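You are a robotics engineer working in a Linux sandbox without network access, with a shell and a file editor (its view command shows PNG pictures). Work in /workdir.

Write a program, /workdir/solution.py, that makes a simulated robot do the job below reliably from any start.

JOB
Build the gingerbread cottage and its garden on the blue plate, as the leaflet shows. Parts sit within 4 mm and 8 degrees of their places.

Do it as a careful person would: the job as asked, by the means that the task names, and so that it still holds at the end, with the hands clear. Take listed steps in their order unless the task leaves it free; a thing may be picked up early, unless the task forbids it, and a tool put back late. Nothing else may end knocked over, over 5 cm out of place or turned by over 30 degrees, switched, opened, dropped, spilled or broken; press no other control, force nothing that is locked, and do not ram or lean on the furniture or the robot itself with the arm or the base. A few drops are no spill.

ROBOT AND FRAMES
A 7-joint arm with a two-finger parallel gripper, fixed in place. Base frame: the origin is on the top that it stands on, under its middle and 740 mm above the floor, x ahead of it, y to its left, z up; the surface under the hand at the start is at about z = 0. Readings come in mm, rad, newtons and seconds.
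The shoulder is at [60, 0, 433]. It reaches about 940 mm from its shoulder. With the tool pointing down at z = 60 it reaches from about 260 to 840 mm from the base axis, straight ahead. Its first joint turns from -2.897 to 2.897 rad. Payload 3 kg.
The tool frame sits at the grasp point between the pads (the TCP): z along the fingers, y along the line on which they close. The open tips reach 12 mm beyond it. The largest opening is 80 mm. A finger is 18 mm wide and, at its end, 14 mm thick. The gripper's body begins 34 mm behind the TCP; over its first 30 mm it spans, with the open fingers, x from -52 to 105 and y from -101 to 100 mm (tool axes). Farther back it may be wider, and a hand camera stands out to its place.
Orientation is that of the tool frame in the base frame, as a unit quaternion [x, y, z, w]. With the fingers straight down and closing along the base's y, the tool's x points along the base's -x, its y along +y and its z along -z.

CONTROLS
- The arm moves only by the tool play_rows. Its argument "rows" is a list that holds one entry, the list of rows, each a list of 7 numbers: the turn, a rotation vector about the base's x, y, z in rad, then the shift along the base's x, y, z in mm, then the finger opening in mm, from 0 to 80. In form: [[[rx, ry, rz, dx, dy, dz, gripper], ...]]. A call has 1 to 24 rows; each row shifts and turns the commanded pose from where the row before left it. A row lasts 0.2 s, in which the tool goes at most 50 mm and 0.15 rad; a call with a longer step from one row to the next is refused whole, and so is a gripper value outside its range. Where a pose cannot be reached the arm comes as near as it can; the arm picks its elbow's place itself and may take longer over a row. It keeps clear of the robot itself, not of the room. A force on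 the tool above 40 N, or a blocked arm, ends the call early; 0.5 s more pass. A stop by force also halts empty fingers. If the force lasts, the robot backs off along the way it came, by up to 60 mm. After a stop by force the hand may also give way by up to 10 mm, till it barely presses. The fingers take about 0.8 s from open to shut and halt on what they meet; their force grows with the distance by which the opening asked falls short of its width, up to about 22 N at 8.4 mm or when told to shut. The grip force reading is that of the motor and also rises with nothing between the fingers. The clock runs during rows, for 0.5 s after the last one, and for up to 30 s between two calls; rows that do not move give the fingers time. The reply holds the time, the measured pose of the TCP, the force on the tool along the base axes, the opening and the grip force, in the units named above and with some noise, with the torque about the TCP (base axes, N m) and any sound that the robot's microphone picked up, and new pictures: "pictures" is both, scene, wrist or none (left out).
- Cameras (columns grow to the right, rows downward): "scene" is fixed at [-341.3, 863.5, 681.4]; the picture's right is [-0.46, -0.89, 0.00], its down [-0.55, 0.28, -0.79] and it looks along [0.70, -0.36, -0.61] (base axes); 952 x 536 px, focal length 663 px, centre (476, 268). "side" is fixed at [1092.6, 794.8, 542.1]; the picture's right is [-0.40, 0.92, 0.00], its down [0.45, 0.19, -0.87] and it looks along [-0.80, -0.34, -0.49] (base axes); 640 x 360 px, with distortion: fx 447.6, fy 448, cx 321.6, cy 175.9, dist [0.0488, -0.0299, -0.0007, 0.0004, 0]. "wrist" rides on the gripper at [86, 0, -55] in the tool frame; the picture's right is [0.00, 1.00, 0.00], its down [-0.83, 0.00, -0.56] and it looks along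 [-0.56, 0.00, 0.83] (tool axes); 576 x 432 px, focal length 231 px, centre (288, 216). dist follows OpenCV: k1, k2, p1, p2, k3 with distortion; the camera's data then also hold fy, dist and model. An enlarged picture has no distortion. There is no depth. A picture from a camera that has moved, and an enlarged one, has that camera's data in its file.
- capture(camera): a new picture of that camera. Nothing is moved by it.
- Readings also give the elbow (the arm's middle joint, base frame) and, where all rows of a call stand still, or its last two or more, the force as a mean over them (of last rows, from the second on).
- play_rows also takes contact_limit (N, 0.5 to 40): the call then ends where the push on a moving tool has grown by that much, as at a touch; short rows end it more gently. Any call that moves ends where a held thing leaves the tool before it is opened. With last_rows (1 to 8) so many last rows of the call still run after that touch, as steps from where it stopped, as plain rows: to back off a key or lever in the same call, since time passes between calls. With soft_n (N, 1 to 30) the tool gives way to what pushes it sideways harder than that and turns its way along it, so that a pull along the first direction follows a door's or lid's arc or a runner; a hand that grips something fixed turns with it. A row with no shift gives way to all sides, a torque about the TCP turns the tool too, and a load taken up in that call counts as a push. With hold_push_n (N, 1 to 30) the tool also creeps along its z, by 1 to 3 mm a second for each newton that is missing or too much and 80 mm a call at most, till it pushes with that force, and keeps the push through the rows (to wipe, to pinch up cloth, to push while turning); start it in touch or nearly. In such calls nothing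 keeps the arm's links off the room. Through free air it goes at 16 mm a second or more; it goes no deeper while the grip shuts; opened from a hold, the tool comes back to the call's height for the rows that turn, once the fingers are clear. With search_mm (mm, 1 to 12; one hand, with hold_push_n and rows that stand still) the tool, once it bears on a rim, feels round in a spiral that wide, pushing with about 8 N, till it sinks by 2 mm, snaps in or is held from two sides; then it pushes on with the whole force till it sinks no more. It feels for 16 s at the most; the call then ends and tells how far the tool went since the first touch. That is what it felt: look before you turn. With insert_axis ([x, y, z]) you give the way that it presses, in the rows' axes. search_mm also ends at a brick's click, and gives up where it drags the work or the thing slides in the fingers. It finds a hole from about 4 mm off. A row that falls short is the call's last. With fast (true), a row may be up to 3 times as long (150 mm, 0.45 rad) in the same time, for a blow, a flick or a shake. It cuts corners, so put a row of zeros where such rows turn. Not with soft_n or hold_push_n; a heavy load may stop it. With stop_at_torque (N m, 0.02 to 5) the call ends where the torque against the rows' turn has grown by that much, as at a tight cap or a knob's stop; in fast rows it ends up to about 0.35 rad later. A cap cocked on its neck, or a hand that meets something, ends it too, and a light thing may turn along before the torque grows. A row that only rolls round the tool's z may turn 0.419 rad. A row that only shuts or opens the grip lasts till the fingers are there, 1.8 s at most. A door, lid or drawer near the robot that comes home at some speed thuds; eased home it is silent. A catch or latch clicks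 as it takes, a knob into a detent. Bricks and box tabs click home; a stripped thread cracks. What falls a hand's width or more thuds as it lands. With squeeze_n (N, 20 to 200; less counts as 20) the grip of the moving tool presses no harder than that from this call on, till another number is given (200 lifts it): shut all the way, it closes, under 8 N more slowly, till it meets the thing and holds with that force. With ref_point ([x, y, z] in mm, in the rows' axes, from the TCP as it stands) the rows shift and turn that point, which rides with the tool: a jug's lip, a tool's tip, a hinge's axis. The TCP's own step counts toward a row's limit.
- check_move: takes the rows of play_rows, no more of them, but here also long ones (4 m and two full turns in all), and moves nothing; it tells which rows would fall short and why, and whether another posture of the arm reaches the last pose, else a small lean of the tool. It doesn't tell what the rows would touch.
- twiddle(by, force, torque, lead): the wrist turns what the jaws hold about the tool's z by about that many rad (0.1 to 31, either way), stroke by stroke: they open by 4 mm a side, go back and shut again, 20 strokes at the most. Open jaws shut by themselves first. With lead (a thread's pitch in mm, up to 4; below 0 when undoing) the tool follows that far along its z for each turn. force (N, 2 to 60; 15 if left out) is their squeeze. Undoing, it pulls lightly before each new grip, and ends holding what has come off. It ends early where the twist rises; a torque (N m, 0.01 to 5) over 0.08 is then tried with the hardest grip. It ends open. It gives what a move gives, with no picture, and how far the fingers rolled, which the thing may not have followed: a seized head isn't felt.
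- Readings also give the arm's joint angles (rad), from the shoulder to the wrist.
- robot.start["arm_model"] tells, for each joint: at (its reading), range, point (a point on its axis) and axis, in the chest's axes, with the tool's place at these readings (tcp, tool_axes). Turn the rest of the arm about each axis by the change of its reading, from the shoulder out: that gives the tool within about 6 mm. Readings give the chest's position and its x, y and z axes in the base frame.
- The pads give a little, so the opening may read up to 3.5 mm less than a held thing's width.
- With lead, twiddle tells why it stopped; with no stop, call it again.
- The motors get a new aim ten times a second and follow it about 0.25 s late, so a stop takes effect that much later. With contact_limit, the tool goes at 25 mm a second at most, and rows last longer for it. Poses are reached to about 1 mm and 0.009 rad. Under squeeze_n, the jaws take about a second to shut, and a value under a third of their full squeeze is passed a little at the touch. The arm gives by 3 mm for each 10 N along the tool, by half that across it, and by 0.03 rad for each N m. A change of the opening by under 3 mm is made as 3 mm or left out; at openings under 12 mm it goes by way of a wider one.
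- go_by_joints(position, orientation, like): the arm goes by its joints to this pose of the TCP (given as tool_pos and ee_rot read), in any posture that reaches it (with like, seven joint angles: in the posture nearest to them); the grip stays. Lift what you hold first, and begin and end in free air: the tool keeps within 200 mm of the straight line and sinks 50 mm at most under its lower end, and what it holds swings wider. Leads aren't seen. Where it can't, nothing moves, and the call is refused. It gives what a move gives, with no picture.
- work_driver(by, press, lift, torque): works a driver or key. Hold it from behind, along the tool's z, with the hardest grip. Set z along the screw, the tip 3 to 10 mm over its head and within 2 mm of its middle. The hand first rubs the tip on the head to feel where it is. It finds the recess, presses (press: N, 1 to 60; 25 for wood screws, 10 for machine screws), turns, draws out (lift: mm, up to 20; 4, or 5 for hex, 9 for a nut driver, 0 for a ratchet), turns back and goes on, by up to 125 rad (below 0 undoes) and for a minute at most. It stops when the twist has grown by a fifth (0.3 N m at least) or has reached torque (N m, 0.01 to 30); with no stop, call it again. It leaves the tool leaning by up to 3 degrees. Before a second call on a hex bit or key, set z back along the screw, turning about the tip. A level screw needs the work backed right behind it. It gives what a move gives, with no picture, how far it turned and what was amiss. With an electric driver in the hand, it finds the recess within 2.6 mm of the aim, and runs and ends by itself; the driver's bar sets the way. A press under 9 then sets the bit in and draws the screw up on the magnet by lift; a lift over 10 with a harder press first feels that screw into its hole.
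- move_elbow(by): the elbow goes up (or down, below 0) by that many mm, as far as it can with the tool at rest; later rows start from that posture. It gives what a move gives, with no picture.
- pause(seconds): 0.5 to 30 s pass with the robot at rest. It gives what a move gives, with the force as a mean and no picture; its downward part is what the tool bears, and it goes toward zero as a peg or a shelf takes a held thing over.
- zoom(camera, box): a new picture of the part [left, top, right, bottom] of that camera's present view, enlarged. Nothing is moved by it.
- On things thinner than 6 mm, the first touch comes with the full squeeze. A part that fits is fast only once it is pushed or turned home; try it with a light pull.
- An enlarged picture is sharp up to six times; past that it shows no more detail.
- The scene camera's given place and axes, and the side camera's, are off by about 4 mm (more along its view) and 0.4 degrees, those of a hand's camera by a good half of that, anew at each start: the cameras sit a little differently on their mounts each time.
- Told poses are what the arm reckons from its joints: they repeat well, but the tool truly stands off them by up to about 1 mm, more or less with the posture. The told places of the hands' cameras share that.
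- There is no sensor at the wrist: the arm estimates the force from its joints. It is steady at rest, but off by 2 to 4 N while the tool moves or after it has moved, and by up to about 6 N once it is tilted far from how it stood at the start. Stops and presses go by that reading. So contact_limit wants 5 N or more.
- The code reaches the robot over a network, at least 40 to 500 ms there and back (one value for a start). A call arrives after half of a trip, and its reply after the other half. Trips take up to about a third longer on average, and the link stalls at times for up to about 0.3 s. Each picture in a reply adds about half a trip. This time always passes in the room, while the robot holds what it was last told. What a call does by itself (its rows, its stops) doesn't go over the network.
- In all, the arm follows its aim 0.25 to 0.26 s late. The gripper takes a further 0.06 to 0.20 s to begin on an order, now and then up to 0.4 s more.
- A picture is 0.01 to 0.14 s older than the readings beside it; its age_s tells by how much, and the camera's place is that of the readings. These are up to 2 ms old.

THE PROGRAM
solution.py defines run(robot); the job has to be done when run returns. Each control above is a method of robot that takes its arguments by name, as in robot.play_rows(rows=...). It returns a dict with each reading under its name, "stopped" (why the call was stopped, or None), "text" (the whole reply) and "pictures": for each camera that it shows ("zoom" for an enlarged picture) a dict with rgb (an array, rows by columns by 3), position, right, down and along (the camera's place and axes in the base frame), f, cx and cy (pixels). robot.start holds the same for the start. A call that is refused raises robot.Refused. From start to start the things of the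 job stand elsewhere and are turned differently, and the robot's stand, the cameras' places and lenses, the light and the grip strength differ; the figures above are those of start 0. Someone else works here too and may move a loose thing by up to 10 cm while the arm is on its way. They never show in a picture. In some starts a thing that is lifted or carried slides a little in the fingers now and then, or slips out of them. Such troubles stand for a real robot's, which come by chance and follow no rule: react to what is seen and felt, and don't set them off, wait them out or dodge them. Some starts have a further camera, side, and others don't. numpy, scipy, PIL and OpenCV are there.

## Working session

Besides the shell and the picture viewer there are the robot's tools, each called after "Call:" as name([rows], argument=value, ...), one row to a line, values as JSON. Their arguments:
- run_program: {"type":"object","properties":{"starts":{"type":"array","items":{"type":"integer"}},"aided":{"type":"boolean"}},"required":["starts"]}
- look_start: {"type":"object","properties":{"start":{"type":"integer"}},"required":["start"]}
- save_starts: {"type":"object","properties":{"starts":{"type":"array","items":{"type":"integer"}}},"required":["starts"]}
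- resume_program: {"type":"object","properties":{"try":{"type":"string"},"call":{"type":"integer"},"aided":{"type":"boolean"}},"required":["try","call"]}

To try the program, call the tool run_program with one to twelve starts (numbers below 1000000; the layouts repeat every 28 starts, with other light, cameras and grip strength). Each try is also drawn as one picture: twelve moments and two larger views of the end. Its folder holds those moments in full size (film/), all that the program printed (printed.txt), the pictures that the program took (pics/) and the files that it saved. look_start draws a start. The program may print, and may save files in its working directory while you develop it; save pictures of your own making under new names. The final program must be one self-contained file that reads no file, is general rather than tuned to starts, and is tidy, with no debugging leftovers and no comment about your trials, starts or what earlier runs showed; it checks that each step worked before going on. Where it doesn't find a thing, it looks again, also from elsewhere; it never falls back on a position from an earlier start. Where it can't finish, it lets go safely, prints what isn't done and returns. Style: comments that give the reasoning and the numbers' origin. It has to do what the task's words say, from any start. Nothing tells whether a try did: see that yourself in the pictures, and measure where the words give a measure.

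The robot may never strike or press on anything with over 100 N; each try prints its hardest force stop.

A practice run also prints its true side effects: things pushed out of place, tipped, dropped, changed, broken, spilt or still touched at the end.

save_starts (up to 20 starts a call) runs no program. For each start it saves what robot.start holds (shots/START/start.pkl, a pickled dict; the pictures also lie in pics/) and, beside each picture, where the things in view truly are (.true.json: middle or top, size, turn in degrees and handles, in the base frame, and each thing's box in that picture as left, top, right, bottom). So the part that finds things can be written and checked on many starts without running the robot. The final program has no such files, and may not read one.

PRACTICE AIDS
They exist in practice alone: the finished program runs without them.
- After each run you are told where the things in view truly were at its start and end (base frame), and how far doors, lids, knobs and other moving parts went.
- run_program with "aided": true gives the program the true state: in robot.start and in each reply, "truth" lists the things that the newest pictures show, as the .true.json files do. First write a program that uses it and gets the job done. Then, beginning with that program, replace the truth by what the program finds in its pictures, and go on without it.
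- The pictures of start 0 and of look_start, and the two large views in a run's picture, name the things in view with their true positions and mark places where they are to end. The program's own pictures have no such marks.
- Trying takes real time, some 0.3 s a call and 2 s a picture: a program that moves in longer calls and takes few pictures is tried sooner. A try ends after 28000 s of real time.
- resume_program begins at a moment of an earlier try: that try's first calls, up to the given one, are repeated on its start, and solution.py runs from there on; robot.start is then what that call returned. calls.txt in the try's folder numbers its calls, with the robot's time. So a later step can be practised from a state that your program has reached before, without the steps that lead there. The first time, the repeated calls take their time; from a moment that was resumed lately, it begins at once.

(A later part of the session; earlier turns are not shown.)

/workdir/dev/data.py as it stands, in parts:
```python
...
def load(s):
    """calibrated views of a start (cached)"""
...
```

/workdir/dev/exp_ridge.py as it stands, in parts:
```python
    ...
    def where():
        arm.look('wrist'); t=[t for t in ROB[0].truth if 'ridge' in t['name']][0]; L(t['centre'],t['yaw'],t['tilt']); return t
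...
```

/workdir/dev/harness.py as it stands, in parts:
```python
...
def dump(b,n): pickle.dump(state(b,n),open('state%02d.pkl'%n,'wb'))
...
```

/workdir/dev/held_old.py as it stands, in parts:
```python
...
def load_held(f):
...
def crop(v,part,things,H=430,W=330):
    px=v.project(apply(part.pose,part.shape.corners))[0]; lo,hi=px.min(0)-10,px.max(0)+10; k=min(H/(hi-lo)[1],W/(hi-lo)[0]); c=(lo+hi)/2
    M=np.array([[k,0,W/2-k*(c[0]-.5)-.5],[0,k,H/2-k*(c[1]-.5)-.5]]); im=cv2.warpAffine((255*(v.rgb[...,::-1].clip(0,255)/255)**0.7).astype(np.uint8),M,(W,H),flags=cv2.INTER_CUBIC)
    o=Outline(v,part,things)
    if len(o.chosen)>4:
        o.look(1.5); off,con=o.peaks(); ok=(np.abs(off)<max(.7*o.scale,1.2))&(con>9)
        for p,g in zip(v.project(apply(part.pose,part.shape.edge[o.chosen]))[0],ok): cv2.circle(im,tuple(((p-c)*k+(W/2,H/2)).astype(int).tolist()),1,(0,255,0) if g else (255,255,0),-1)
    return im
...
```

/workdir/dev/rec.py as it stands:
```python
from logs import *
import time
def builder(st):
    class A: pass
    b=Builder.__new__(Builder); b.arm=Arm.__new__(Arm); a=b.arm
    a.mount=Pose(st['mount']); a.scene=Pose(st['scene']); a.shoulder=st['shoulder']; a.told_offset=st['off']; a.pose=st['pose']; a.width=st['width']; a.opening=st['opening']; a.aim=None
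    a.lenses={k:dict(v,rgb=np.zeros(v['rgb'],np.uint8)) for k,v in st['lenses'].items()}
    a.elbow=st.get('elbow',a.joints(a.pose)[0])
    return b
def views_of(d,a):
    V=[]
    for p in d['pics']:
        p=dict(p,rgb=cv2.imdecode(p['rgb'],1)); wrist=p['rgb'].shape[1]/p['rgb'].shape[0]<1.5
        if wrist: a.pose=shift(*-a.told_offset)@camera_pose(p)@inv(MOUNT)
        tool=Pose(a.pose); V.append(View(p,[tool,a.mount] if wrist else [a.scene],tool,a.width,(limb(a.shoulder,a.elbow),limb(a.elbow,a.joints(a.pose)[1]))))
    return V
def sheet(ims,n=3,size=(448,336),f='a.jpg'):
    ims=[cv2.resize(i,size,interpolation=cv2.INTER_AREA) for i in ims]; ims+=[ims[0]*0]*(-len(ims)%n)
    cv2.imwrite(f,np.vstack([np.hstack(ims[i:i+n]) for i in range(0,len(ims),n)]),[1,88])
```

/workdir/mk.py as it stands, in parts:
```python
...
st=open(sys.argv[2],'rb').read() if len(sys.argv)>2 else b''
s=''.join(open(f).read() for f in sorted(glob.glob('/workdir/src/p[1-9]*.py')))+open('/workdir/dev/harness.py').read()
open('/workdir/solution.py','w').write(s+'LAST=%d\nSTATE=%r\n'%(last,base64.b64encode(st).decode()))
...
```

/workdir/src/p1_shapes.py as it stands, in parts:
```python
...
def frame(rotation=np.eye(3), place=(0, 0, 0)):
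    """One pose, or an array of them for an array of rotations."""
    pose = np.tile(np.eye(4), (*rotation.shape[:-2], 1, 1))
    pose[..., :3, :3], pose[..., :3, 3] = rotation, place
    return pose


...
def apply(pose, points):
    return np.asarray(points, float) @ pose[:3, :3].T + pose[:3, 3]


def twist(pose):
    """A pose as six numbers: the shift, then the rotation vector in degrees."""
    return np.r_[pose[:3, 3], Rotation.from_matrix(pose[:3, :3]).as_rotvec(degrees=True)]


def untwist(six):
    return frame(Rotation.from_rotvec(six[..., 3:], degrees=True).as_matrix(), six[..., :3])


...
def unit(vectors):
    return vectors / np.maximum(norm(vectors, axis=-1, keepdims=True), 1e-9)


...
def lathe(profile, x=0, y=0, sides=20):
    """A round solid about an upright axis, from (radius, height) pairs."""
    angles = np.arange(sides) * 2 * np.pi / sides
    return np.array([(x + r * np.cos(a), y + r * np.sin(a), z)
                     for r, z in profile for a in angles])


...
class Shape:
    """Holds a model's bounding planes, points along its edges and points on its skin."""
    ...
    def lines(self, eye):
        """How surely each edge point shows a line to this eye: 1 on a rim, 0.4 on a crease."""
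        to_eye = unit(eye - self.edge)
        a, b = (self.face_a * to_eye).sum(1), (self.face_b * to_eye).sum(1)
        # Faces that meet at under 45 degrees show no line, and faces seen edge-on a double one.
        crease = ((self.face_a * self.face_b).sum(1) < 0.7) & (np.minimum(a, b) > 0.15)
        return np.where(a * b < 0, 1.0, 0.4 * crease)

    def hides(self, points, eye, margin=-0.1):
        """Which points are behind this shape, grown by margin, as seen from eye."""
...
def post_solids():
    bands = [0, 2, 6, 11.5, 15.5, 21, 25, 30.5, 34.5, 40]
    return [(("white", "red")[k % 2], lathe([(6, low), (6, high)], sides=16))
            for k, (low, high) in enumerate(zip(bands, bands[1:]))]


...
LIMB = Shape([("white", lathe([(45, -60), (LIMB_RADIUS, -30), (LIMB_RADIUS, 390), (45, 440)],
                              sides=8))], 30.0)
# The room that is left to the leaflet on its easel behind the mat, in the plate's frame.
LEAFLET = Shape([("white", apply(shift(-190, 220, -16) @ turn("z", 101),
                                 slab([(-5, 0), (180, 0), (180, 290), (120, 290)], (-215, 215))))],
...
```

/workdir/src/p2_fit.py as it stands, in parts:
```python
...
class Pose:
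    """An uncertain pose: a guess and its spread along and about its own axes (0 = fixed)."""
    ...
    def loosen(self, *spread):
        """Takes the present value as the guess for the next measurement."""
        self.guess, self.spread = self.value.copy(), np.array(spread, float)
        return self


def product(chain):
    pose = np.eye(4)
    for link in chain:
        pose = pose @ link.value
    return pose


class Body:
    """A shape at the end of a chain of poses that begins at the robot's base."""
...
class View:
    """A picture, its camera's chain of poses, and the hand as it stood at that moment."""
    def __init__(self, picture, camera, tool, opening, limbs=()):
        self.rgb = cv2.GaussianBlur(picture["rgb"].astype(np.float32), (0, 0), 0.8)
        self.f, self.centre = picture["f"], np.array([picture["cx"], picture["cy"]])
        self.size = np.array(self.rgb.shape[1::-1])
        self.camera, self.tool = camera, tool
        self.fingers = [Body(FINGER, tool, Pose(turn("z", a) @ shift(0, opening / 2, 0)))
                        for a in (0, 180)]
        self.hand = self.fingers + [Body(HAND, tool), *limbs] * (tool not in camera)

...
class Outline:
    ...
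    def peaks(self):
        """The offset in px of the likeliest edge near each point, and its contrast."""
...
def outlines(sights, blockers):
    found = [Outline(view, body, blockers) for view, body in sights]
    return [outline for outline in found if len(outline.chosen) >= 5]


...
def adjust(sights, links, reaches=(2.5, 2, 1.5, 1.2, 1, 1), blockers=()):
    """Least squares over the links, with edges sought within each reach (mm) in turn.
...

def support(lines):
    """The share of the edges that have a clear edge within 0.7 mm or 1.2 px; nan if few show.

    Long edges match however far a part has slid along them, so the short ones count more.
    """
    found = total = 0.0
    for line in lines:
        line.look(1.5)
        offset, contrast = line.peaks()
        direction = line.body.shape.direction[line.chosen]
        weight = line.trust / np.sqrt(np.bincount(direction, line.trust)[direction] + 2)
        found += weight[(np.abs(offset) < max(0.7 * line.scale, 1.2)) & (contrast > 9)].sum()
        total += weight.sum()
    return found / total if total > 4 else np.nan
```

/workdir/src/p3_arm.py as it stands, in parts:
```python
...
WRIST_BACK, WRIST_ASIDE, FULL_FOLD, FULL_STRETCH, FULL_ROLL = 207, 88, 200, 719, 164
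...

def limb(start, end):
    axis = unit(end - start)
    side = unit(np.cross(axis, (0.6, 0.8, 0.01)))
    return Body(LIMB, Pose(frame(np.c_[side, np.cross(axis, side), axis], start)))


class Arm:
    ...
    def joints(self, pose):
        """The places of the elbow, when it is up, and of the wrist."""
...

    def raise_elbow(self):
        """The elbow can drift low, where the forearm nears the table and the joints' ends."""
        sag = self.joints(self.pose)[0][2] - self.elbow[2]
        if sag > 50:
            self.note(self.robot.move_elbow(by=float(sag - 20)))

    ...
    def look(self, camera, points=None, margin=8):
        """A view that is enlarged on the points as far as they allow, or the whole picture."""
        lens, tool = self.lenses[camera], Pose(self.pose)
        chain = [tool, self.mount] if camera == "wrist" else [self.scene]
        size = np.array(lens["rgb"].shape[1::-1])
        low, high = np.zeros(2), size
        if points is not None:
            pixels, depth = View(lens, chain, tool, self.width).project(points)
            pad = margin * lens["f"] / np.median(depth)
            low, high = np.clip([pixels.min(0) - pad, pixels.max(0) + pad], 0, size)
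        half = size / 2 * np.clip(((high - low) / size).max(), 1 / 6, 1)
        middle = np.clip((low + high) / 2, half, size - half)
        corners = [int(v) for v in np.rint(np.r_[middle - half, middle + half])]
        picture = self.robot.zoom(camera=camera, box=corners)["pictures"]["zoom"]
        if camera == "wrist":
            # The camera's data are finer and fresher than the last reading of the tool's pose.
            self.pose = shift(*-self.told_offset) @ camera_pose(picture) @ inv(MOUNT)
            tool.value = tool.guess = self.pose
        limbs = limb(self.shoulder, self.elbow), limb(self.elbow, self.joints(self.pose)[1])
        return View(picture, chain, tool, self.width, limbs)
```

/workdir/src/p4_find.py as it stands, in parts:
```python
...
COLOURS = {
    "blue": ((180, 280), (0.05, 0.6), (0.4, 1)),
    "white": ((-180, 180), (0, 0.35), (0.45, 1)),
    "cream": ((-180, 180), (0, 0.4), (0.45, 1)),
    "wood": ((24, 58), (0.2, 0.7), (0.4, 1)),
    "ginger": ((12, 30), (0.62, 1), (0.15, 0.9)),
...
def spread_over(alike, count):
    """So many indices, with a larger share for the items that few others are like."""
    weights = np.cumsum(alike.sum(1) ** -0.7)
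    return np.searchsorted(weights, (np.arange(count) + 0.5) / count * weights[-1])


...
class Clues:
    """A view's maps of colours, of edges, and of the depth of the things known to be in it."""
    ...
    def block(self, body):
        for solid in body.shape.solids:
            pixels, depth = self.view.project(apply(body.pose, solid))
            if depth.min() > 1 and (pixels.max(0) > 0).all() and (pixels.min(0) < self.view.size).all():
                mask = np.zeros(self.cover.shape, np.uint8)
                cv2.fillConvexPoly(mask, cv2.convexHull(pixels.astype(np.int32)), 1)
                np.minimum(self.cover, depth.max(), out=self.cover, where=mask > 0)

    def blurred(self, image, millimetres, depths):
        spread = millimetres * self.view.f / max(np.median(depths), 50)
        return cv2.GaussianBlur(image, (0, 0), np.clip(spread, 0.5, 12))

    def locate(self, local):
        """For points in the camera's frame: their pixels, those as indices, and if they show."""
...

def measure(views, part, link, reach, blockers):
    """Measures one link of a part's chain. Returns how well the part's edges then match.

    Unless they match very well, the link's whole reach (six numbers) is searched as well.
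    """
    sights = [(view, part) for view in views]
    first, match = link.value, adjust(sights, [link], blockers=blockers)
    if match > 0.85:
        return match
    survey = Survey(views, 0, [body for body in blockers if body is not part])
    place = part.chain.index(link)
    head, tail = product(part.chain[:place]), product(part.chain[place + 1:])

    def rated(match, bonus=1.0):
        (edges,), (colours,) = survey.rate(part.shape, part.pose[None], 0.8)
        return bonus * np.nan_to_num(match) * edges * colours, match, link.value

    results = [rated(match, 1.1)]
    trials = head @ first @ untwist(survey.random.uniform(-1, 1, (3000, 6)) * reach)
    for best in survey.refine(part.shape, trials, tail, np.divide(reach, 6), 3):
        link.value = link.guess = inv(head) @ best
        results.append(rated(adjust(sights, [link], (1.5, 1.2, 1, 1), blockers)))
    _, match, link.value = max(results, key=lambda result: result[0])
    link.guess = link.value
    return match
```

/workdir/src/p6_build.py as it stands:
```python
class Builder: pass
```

```bash
cd /workdir/dev && cat > score.py <<'E'
import pickle,numpy as np,sys
np.set_printoptions(suppress=True,linewidth=200,precision=1)
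R=pickle.load(open('cands.pkl','rb'))
def score(c,s0=.7,s1=.3,miss=.3,cr=.7):
    tot=0;w_=0
    for r in c['raw']:
        off,con,sc,tr,d,cam=r.T; d=d.astype(int); tr=np.where(tr<1,cr,1)
        w=tr/np.sqrt(np.bincount(d,tr)[d]+2); q=np.exp(-.5*off**2/(s0**2+(s1*sc)**2))*np.clip((con-5)/10,0,1)
        tot+=(w*(q-miss)).sum(); w_+=w.sum()
    return tot
if __name__=='__main__':
  for f,k,first,C in R:
    s=np.array([score(c) for c in C]); T=np.array([c['t'][[0,2,4]] for c in C]); b=s.argmax()
    far=np.abs((T-T[b])/(2.5,2.5,4)).max(1)>1
    if far[0] or np.abs(T[b]/(2.5,2.5,4)).max()>1:
        j=np.flatnonzero(far)[s[far].argmax()] if far.any() else b
        print(f[2:].replace('_start','/'),k[:5],'loc',T[0],'%.1f'%s[0],'best',T[b],'%.1f m%.2f'%(s[b],C[b]['m']),'2nd %.1f'%s[j])
E
python3 score.py
```

```text
9/2/m327 chimn loc [0.7 2.5 0.4] 14.6 best [0.9 2.9 0.3] 15.3 m0.82 2nd 12.3
9/2/m330 chimn loc [1.  3.6 0.6] 12.6 best [1.  3.6 0.6] 12.6 m0.76 2nd 11.5
9/2/m358 door loc [ 0.5 -1.1 -0.4] 3.4 best [0.  3.1 6. ] 3.8 m1.00 2nd 3.5
9/2/m439 tree loc [ 0.5  0.3 -0.5] 9.5 best [-0.5  1.3  5.2] 10.2 m0.94 2nd 10.1
9/2/m461 post loc [0.2 0.3 0.4] 6.7 best [-4.1  3.1 -4.1] 7.3 m0.66 2nd 7.0
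9/2/m464 post loc [-0.2  0.1  2.5] 6.7 best [ 0.6  4.  -6.6] 8.6 m0.74 2nd 7.3
9/2/m488 post loc [ 0.9 -0.5 -0.3] 6.4 best [ 1.2 -2.1 -7.2] 7.7 m0.71 2nd 6.6
9/2/m509 post loc [ 0.9 -0.  -0.9] 4.6 best [-2.5  9.5  2.8] 5.5 m0.68 2nd 5.0
9/2/m512 post loc [ 0.9  0.  -0.7] 6.2 best [ 2.8 -1.1 -6.9] 10.2 m0.87 2nd 6.2
9/2/m533 post loc [-0.2  0.7 -1.6] 4.4 best [-0.4  0.2 -8.5] 8.5 m0.95 2nd 7.7
9/2/m536 post loc [-0.6  1.  -2.2] 4.3 best [-2.9  2.  -7.7] 7.0 m0.98 2nd 6.2
9/3/m117 wall loc [-0.4  0.2 -0.5] -3.8 best [  6.4  -9.2 -12.4] -3.3 m0.31 2nd -3.7
9/3/m123 wall loc [-0.4  0.4  0.3] -0.2 best [ 5.4 17.8 -1.4] 0.9 m0.45 2nd 0.9
9/3/m143 wall loc [ 0.1  0.4 -0.5] 6.0 best [-3.7  0.6 -1.5] 8.7 m0.61 2nd 7.6
9/3/m149 wall loc [ 0.3  1.6 -2.2] 6.6 best [-0.1  2.6 -0.8] 7.8 m0.84 2nd 6.2
9/3/m161 wall loc [ 0.   0.1 -4.1] 6.3 best [-2.7  2.3 -4.1] 8.3 m0.62 2nd 8.0
9/3/m167 wall loc [-0.4  1.6 -4. ] 6.5 best [-0.4  1.6 -4. ] 6.5 m0.70 2nd 6.2
9/3/m187 roof  loc [-3.2  3.6 -2.9] 8.9 best [-4.6  8.2 -1.2] 9.6 m0.63 2nd 8.9
9/3/m190 roof  loc [-4.2  5.  -3.8] 8.6 best [-3.7  4.5 -3.4] 8.8 m0.72 2nd 8.6
9/3/m340 chimn loc [0.1 0.4 0.2] 6.6 best [-2.4  4.9  3.8] 12.0 m0.69 2nd 9.9
9/3/m343 chimn loc [-0.8  1.   1.2] 9.4 best [-0.6  4.4  0.5] 12.4 m0.75 2nd 11.3
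9/3/m346 chimn loc [-1.1  1.2  1.2] 7.4 best [-1.9  4.8  2.3] 10.5 m0.79 2nd 9.9
9/3/m380 door loc [-0.9  0.5 -0.3] 0.0 best [-0.4 -6.4 -3.2] 1.0 mnan 2nd 0.1
9/3/m478 post loc [ 0.5 -0.7 -1.5] 7.2 best [ 0.5 -6.3  1.2] 9.1 m0.79 2nd 8.8
9/3/m481 post loc [ 0.5 -0.9  0.7] 7.0 best [ 0.5 -3.5 -0.2] 10.0 m0.80 2nd 9.5
9/3/m505 post loc [-1.9  0.6  1.6] 5.8 best [ 2.1 -3.  -9.4] 8.4 m0.78 2nd 8.0
9/3/m513 post loc [-2.8  1.   0.7] 8.0 best [-2.8  1.   0.7] 8.0 m0.69 2nd 6.6
9/3/m516 post loc [-1.9  0.5  1. ] 4.5 best [-1.6 -0.5 -7.2] 7.9 m0.70 2nd 6.1
9/3/m538 post loc [-0.6  2.  -1. ] 6.2 best [-3.7  3.6 -7.2] 10.3 m1.00 2nd 6.2
9/3/m541 post loc [-0.6  1.9 -1.1] 7.8 best [ -2.2   1.8 -15.3] 8.9 m1.00 2nd 7.8
9/3/m563 post loc [-0.1 -0.3 -1.4] 5.9 best [-0.  -0.7 -5.5] 8.3 m0.95 2nd 8.2
9/4/m127 wall loc [-0.1  0.  -0.9] 9.3 best [-0.9 -3.7  0.5] 12.1 m0.73 2nd 9.3
9/4/m266 gumdr loc [-1.1  1.   1.5] 11.7 best [-1.7  1.2  5.3] 12.5 m0.93 2nd 11.2
9/4/m364 chimn loc [0.  1.1 0.8] 9.0 best [-1.8  7.7  2.8] 11.4 m0.68 2nd 9.0
9/4/m367 chimn loc [-0.2  1.2  1.2] 6.7 best [ 1.5  4.3 -0.2] 13.0 m0.78 2nd 10.3
9/4/m370 chimn loc [-0.2  1.5  0.7] 9.0 best [-0.8 -6.3  1.1] 10.8 m0.70 2nd 10.5
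9/4/m398 door loc [0.1 0.6 0.4] 1.5 best [ 3.9 -5.1  7.8] 2.2 m0.56 2nd 1.5
9/4/m401 door loc [-0.6 -0.1  0.1] -0.9 best [-3.1 23.6  0.3] 0.7 m0.60 2nd 0.6
9/4/m483 tree loc [-0.4  2.5 -0.2] 14.2 best [-0.4  2.5 -0.2] 14.2 m0.96 2nd 8.0
9/4/m526 post loc [ 0.2 -0.1  0.5] 5.0 best [ 7.1 -3.5 -7.8] 8.8 m0.87 2nd 6.7
9/4/m529 post loc [ 1.  -0.2 -0.7] 5.2 best [ 1.3 -3.6 -4. ] 7.5 m0.79 2nd 7.3
9/4/m537 post loc [ 2.1 -1.3 -2.4] 7.0 best [ 5.5 -2.9 -8.1] 8.1 m0.83 2nd 8.0
9/4/m540 post loc [ 1.  -0.7 -1.8] 6.3 best [ 2.7 19.4  6.1] 9.1 m0.91 2nd 8.9
9/4/m561 post loc [ 0.1  0.6 -1.6] 5.6 best [ -2.3   1.  -14. ] 9.3 m1.00 2nd 5.9
9/4/m564 post loc [-0.2  0.9 -1.6] 5.9 best [ 0.4 -0.5 -6.8] 8.6 m0.93 2nd 5.9
9/4/m584 post loc [-0.2  0.5 -0.7] 6.5 best [-3.   2.3 -6.6] 9.9 m1.00 2nd 7.0
9/4/m587 post loc [-1.1  1.4 -0.7] 6.1 best [-2.9  2.1 -6.7] 9.8 m1.00 2nd 6.2
9/5/m066 gable loc [-0.6  0.6  0.9] -2.2 best [ 1.5 19.8  0. ] 21.8 m0.87 2nd 4.8
9/5/m075 gable loc [-3.9 -2.  -7.7] 0.4 best [ 2.3 16.4 -0.5] 21.2 m0.84 2nd 6.8
9/5/m083 gable loc [ -5.8   1.3 -13.2] 1.8 best [ 2.  16.5 -0.9] 20.1 m0.84 2nd 6.1
9/5/m091 gable loc [ -6.5   2.6 -17. ] 3.0 best [ 1.7 16.5 -1.7] 19.1 m0.86 2nd 9.2
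9/5/m099 gable loc [ -2.5  -0.6 -22.3] -1.0 best [ 4.1 13.6 -2.6] 16.2 m0.82 2nd 9.6
8/1/m127 wall loc [ 0.7 -0.1 -0.4] 10.0 best [ 0.6  7.7 -0.2] 10.6 m0.74 2nd 10.3
8/1/m159 wall loc [ 1.4  8.  -1.8] 6.5 best [ 1.5  8.4 -2.5] 6.7 m0.74 2nd 4.4
```

```bash
cd /workdir/dev && cat > show.py <<'E'
from held_old import *
from score import R,score
ims=[]
for n in sys.argv[1:]:
    f,k,first,C=[r for r in R if r[0]==n][0]; V,part,slide,things=load_held('../runs/'+f+'.pkl')
    for c in(C[0],max(C,key=score)):
        slide.value=untwist(c['t']); ims+=[crop(v,part,things,330,330) for v in V]
sheet(ims,4,(330,330))
E
OMP_NUM_THREADS=1 python3 show.py 029_start3/m538 029_start4/m561 029_start4/m367 029_start4/m398
```

```text
(no output)
```

View /workdir/dev/a.jpg

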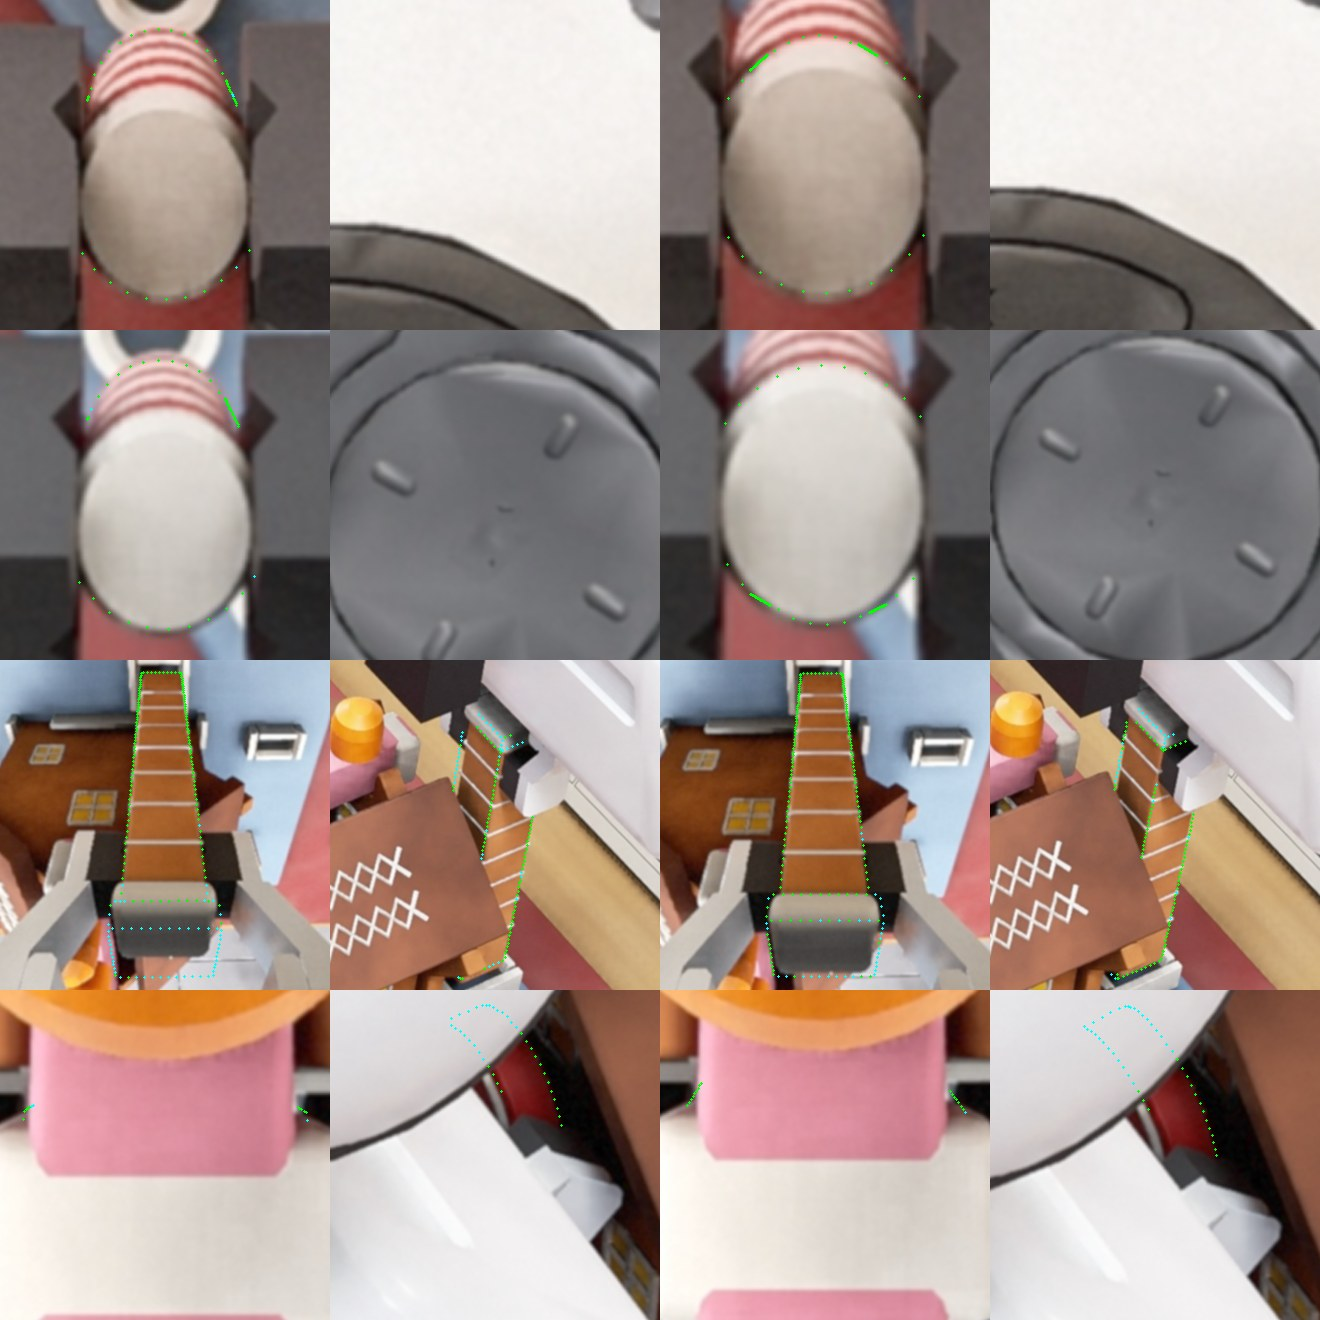

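```bash
cd /workdir && cat > dev/ed.py <<'E'
def sub(f,a,b):
    s=open(f).read(); assert s.count(a)==1,(f,a,s.count(a)); open(f,'w').write(s.replace(a,b))
def between(f,a,b,new):
    s=open(f).read(); i=s.index(a); j=s.index(b,i) if b else len(s); open(f,'w').write(s[:i]+new+s[j:])
P1,P2,P3,P4,P5,P6=['/workdir/src/'+n for n in('p1_shapes.py','p2_fit.py','p3_arm.py','p4_find.py','p5_plan.py','p6_build.py')]
E
cd dev && python3 - <<'E'
from ed import *
sub(P1,'''    bands = [0, 2, 6, 11.5, 15.5, 21, 25, 30.5, 34.5, 40]
    return [(("white", "red")[k % 2], lathe([(6, low), (6, high)], sides=16))
''','''    """The red bands stand a little proud, so that their borders count as edges."""
    bands = [0, 2, 6, 11.5, 15.5, 21, 25, 30.5, 34.5, 40]
    return [(("white", "red")[k % 2], lathe([(6 + k % 2 / 10, z) for z in (low, high)], sides=16))
''')
sub(P1,'''                              sides=8))], 30.0)
''','''                              sides=8))], 30.0)
WRIST = Shape([("white", lathe([(45, -105), (90, -55), (90, 55), (45, 105)], sides=8))], 30.0)
''')
sub(P3,'''        limbs = limb(self.shoulder, self.elbow), limb(self.elbow, self.joints(self.pose)[1])
        return View(picture, chain, tool, self.width, limbs)''','''        return View(picture, chain, tool, self.width, self.limbs())''')
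sub(P3,'''def limb(start, end):
    axis = unit(end - start)
    side = unit(np.cross(axis, (0.6, 0.8, 0.01)))
    return Body(LIMB, Pose(frame(np.c_[side, np.cross(axis, side), axis], start)))
''','''def pointing(start, end):
    """A pose at start with its z toward end."""
    return frame(Rotation.align_vectors([end - start], [(0, 0, 1)])[0].as_matrix(), start)
''')
sub(P3,'''    def raise_elbow(self):''','''    def limbs(self):
        """The arm as it stands, which may be in the scene camera's way."""
        wrist, flange = self.joints(self.pose)[1], apply(self.pose, (0, 0, -WRIST_BACK))
        return [Body(LIMB, Pose(pointing(self.shoulder, self.elbow))),
                Body(LIMB, Pose(pointing(self.elbow, wrist))),
                Body(WRIST, Pose(pointing((wrist + flange) / 2, flange)))]

    def raise_elbow(self):''')
sub('rec.py','(limb(a.shoulder,a.elbow),limb(a.elbow,a.joints(a.pose)[1]))','a.limbs()')
sub(P2,'''        self.camera, self.tool = camera, tool
''','''        self.slack = Pose(np.eye(4))  # lets this one picture shift against the others
        self.camera, self.tool = [*camera, self.slack], tool
''')
between(P2,"def support(lines)",None,'''def tally(lines):
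    """For all the edge points: a weight, and from 0 to 1 how closely a clear edge lies there.

    Long edges match however far a part has slid along them, so the short ones count more.
    """
    weights, hits = [np.zeros(0)], [np.zeros(0)]
    for line in lines:
        line.look(1.5)
        offset, contrast = line.peaks()
        direction, trust = line.body.shape.direction[line.chosen], np.sqrt(line.trust)
        weights.append(trust / np.sqrt(np.bincount(direction, trust)[direction] + 2))
        hits.append(np.exp(-offset ** 2 / (1 + (0.45 * line.scale) ** 2)) * np.clip(contrast / 8 - 0.5, 0, 1))
    return np.concatenate(weights), np.concatenate(hits)


def support(lines):
    """The share of the edges that are found in place, or nan if too few of them show."""
    weights, hits = tally(lines)
    return weights @ (hits > 0.2) / weights.sum() if weights.sum() > 4 else np.nan
''')
between(P4,"def measure(",None,'''def sift(views, part, poses, blockers):
    """Rates a great many poses near the part's present one by all its edges and its colours."""
    shape, scores = part.shape, np.zeros(len(poses))
    for view in views:
        clues, eye = Clues(view), apply(inv(part.pose), view.eye)
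        for body in blockers:
            clues.block(body)
        trust = shape.lines(eye)
        edges = np.flatnonzero(trust)
        edges = edges[~shape.hides(shape.edge[edges], eye)]
        edges = edges[spread_over(shape.direction[edges] == shape.direction[edges, None], 100)]
        skin = np.flatnonzero((shape.normal * unit(eye - shape.skin)).sum(1) > 0.2)
        skin = skin[::len(skin) // 30 + 1]
        points = np.vstack([shape.edge[edges], shape.edge[edges] + shape.tangent[edges], shape.skin[skin]])
        local = (clues.back @ poses).astype(np.float32)
        local = np.float32(points) @ local[:, :3, :3].transpose(0, 2, 1) + local[:, None, :3, 3]
        pixels, index, shown = clues.locate(local)
        dx, dy = (pixels[:, 100:200] - pixels[:, :100]).transpose(2, 0, 1)
        blur = 0.5 if view.tool in view.camera else 1.2
        found = clues.blurred(clues.edges, blur, local[0, :, 2])[index[0][:, :100], index[1][:, :100]]
        agreement = ((found[..., 0] * (dx * dx - dy * dy) + found[..., 1] * 2 * dx * dy)
                     / (dx * dx + dy * dy + 1e-6))
        colours = [list(COLOURS).index(colour) for colour in shape.skin_colour[skin]]
        unlike = 1 - clues.likeness[colours, index[0][:, 200:], index[1][:, 200:]]
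        scores += ((np.sqrt(agreement.clip(0)) - 0.2) * shown[:, :100]).mean(1) - (unlike * shown[:, 200:]).mean(1) / 2
    return scores


def measure(views, part, link, reach, blockers):
    """Measures one link of a part's chain. Returns how well the part's edges then match.

    Unless they match very well, the link's whole reach (six numbers) is searched as well.
    """
    sights, blockers = [(view, part) for view in views], [b for b in blockers if b is not part]
    slacks = [view.slack.loosen(1, 1, 0, 0, 0, 0) for view in views if view.tool not in view.camera]
    first, results = link.value, []

    def fit(guess, reaches):
        link.value = link.guess = guess
        for slack in slacks:
            slack.value = slack.guess
        match = adjust(sights, [link] + slacks, reaches, blockers)
        weights, hits = tally(outlines(sights, blockers))
        results.append((weights @ (hits - 0.3), match, link.value))
        return match

    fit(first, (2.5, 2, 1.5, 1.2, 1, 1))
    place = part.chain.index(link)
    head, tail = product(part.chain[:place]), product(part.chain[place + 1:])
    random = np.random.default_rng(0)
    trials = random.uniform(-1, 1, (12000, 6)) * reach
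    link.value = first
    trials = trials[np.argsort(-sift(views, part, head @ first @ untwist(trials) @ tail, blockers))]
    for _ in range(6):
        fit(first @ untwist(trials[0]), (2, 1.5, 1, 1))
        trials = trials[(np.abs(trials - trials[0]) > (3, 3, 3, 5, 5, 5)).any(1)]
    return results
''')
E
cat > cands.py <<'E'
from held_old import *
from multiprocessing import Pool
def job(f):
    r=load_held(f)
    if r is None: return None
    V,part,slide,things=r; slide.value=np.eye(4); t=time.time()
    res=measure(V,part,slide.loosen(2,.2,2,.5,3,.5),(10,0,22,0,15,0),things)
    return f[8:-4],part.kind,time.time()-t,[dict(s=s,m=m,t=twist(v)) for s,m,v in res]
if __name__=='__main__':
    F=[x for a in('029_start[2345]/m*','028_start[16]/m*') for x in sorted(glob.glob('../runs/'+a))]
    with Pool(2) as p: R=[r for r in p.map(job,F,4) if r]
    pickle.dump(R,open('cands.pkl','wb')); print(len(R),np.mean([r[2] for r in R]))
E
cat > score.py <<'E'
import pickle,numpy as np,sys
np.set_printoptions(suppress=True,linewidth=200,precision=1)
R=pickle.load(open('cands.pkl','rb'))
def score(c): return c['s']
if __name__=='__main__':
  for f,k,first,C in R:
    s=np.array([score(c) for c in C]); T=np.array([c['t'][[0,2,4]] for c in C]); b=s.argmax()
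    far=np.abs((T-T[b])/(2.5,2.5,4)).max(1)>1
    if far[0] or np.abs(T[b]/(2.5,2.5,4)).max()>1:
        j=np.flatnonzero(far)[s[far].argmax()] if far.any() else b
        print(f[2:].replace('_start','/'),k[:5],'loc %.1f m%.2f'%(s[0],C[0]['m']),'best',b,T[b],'%.1f m%.2f'%(s[b],C[b]['m']),'2nd %.1f'%s[j])
E
OMP_NUM_THREADS=1 python3 cands.py 2>&1 | tail -3; python3 score.py
```

```text
174 0.7197363034062002
9/2/m330 chimn loc 8.6 m0.72 best 3 [ 0.4 -8.4 -0.1] 11.9 m0.75 2nd 11.6
9/2/m464 post loc 9.4 m0.62 best 5 [ 2.5  8.  -1.5] 13.2 m0.77 2nd 12.6
9/2/m488 post loc 8.1 m0.68 best 2 [2.5 7.3 0.3] 13.3 m0.79 2nd 10.3
9/2/m509 post loc 9.3 m0.80 best 2 [-5.   2.9 -5.5] 12.4 m0.79 2nd 9.5
9/2/m533 post loc 6.4 m0.91 best 2 [-5.3  3.4 -5.6] 9.7 m1.00 2nd 8.9
9/2/m536 post loc 5.8 m0.97 best 5 [-6.1  4.  -4.9] 8.6 m1.00 2nd 7.4
9/3/m123 wall loc 0.1 m0.41 best 5 [-8.1 17.7 -2.6] 2.8 m0.58 2nd 1.7
9/3/m143 wall loc 7.3 m0.61 best 5 [-3.9  5.5  3.8] 9.0 m0.75 2nd 8.7
9/3/m149 wall loc 7.4 m0.77 best 2 [-0.1  5.3 -2.8] 7.7 m0.81 2nd 7.4
9/3/m161 wall loc 7.7 m0.71 best 3 [ 1.2  5.2 -2.7] 9.7 m0.71 2nd 9.3
9/3/m167 wall loc 6.4 m0.73 best 1 [ 0.7  6.2 -2.2] 9.5 m0.83 2nd 6.4
9/3/m187 roof  loc 14.1 m0.84 best 0 [-2.7  3.1 -2.5] 14.1 m0.84 2nd 9.2
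9/3/m210 roof  loc 16.6 m0.85 best 0 [-0.4  2.8 -0.3] 16.6 m0.85 2nd 12.0
9/3/m213 roof  loc 16.0 m0.84 best 0 [-0.1  2.7 -0.5] 16.0 m0.84 2nd 10.8
9/3/m343 chimn loc 9.7 m0.69 best 1 [-0.9  5.   1.8] 12.0 m0.78 2nd 9.7
9/3/m346 chimn loc 8.2 m0.68 best 3 [ 1.2 -4.7 -0.2] 9.0 m0.77 2nd 8.9
9/3/m376 door loc 9.2 m0.89 best 5 [-2.6  1.6  0.2] 9.2 m0.87 2nd 7.4
9/3/m380 door loc 0.0 mnan best 3 [ -1.9 -20.5 -16.2] 3.9 m0.96 2nd 3.2
9/3/m502 post loc 3.7 m0.56 best 1 [-3.1  0.1  1.5] 9.4 m0.65 2nd 8.9
9/3/m513 post loc 6.2 m0.65 best 1 [ 2.1 -3.9 -5.1] 11.8 m0.84 2nd 10.4
9/3/m516 post loc 2.5 m0.50 best 1 [-3.2  0.2  0.4] 10.9 m0.66 2nd 10.5
9/3/m538 post loc 8.3 m0.80 best 1 [-7.7  6.4 -4.5] 11.0 m0.96 2nd 10.7
9/3/m541 post loc 8.5 m0.89 best 6 [-4.2  3.7 -5.9] 12.7 m0.99 2nd 10.6
9/3/m563 post loc 8.6 m0.96 best 5 [-8.4  4.6  1. ] 12.0 m0.99 2nd 11.1
9/4/m133 wall loc 7.8 m0.70 best 2 [-9.2 -0.3  3.5] 7.9 m0.76 2nd 7.8
9/4/m364 chimn loc 9.8 m0.66 best 1 [-1.5  5.6  1.3] 10.9 m0.74 2nd 10.4
9/4/m367 chimn loc 8.1 m0.66 best 1 [ 2.3  3.7 -0.5] 12.4 m0.77 2nd 11.3
9/4/m370 chimn loc 8.4 m0.70 best 3 [ 1.9 -6.9 -0.5] 8.5 m0.69 2nd 8.4
9/4/m398 door loc 2.7 m0.61 best 1 [  2.9 -15.9 -11.8] 4.1 m0.71 2nd 3.7
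9/4/m401 door loc 0.4 m0.48 best 2 [  7.3 -13.4  11. ] 2.3 m0.66 2nd 2.2
9/4/m502 post loc 6.7 m0.57 best 1 [-0.1 -3.1 -0.8] 17.5 m0.83 2nd 11.6
9/4/m505 post loc 6.9 m0.60 best 1 [-0.7 -2.6 -0.4] 16.9 m0.81 2nd 13.6
9/4/m526 post loc 8.2 m0.68 best 1 [ 4.3 -5.  -4.5] 11.9 m0.81 2nd 10.5
9/4/m529 post loc 12.0 m0.72 best 6 [-3.6  1.6  3.8] 12.7 m0.72 2nd 12.0
9/4/m537 post loc 9.0 m0.70 best 2 [ 3.5 -4.2 -5.8] 11.9 m0.80 2nd 11.1
9/4/m540 post loc 10.3 m0.68 best 5 [-3.6  1.5  2.1] 12.6 m0.74 2nd 11.4
9/4/m561 post loc 7.7 m0.92 best 2 [-5.1  3.7 -5.8] 13.3 m1.00 2nd 12.1
9/4/m564 post loc 7.0 m0.84 best 3 [-3.5  2.4 -6.2] 13.0 m0.99 2nd 9.9
9/4/m584 post loc 8.7 m0.91 best 2 [-8.   5.4  1.5] 9.5 m0.89 2nd 9.2
9/4/m587 post loc 7.8 m0.91 best 4 [-4.4  3.2 -6.2] 11.9 m1.00 2nd 8.7
9/4/m615 stem loc 9.9 m0.90 best 6 [ -1.8   0.3 -11. ] 10.3 m1.00 2nd 9.9
9/5/m066 gable loc 0.0 m0.39 best 1 [ 0.6 20.2 -0.2] 23.1 m0.94 2nd 9.3
9/5/m075 gable loc 0.7 m0.39 best 1 [ 1.  17.1 -0.5] 21.9 m0.90 2nd 10.4
9/5/m083 gable loc 3.1 m0.42 best 1 [ 0.4 17.8  0. ] 19.0 m0.82 2nd 14.9
9/5/m091 gable loc 2.5 m0.40 best 2 [ 2.7 16.1 -3. ] 17.0 m0.84 2nd 9.4
9/5/m099 gable loc 1.6 m0.48 best 2 [ 2.1 15.1 -2.3] 19.3 m0.89 2nd 11.3
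8/1/m094 gable loc 20.1 m0.93 best 2 [-1.3  4.8  0.8] 20.6 m0.87 2nd 20.1
8/1/m127 wall loc 10.3 m0.71 best 6 [-2.3  9.5 -2.9] 10.9 m0.72 2nd 10.3
8/1/m153 wall loc 9.1 m0.66 best 1 [-9.   6.7 -5.2] 10.1 m0.72 2nd 9.1
```

```bash
cd /workdir/dev && cat > show2.py <<'E'
from held_old import *
ims=[]
for n,t in[('029_start3/m143',(.8,6.3,-1.3)),('028_start1/m127',(.6,7.7,-.2)),('029_start2/m117',(0,0,0)),('029_start4/m502',(0,0,0))]:
    V,part,slide,things=load_held('../runs/'+n+'.pkl'); slide.value=untwist(np.array([t[0],0,t[1],0,t[2],0.]))
    for vs in(V[:1],V):
        m=adjust([(v,part) for v in vs],[slide.loosen(2,.2,2,.5,3,.5) if part.kind!='post' else slide.loosen(.5,.2,.1,.5,1,.5)]+[V[1].slack.loosen(1,1,0,0,0,0)],(1.5,1.2,1,1),things)
        print(n,part.kind,round(m,2),twist(slide.value),twist(V[1].slack.value)[:2],[ '%.1f'%(w@(h-.3)) for w,h in[tally(outlines([(v,part)],things)) for v in V]],V[0].f)
    ims+=[crop(V[0],part,things,640,200),crop(V[1],part,things,640,130)]
cv2.imwrite('a.jpg',np.hstack(ims))
E
OMP_NUM_THREADS=1 python3 show2.py
```

```text
029_start3/m143 wall 0.91 [-0.29  0.07  7.43  0.26 -1.57 -0.16] [0. 0.] ['6.7', '-1.4'] 279.4
029_start3/m143 wall 0.59 [-0.97  0.15  7.94  0.21 -2.   -0.37] [0.14 0.63] ['7.1', '-0.9'] 279.4
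028_start1/m127 wall 0.83 [-1.08 -0.01  8.33 -0.1  -0.1  -0.08] [0. 0.] ['6.6', '-1.8'] 276.2
028_start1/m127 wall 0.62 [-2.05 -0.01  8.4  -0.06  0.19 -0.13] [0.34 0.28] ['7.1', '-0.1'] 276.2Traceback (most recent call last):
  File "/workdir/dev/show2.py", line 4, in <module>
    V,part,slide,things=load_held('../runs/'+n+'.pkl'); slide.value=untwist(np.array([t[0],0,t[1],0,t[2],0.]))
                        ~~~~~~~~~^^^^^^^^^^^^^^^^^^^^^
  File "/workdir/dev/held_old.py", line 3, in load_held
    d=pickle.load(open(f,'rb')); st=d['st']
                  ~~~~^^^^^^^^
FileNotFoundError: [Errno 2] No such file or directory: '../runs/029_start2/m117.pkl'
```

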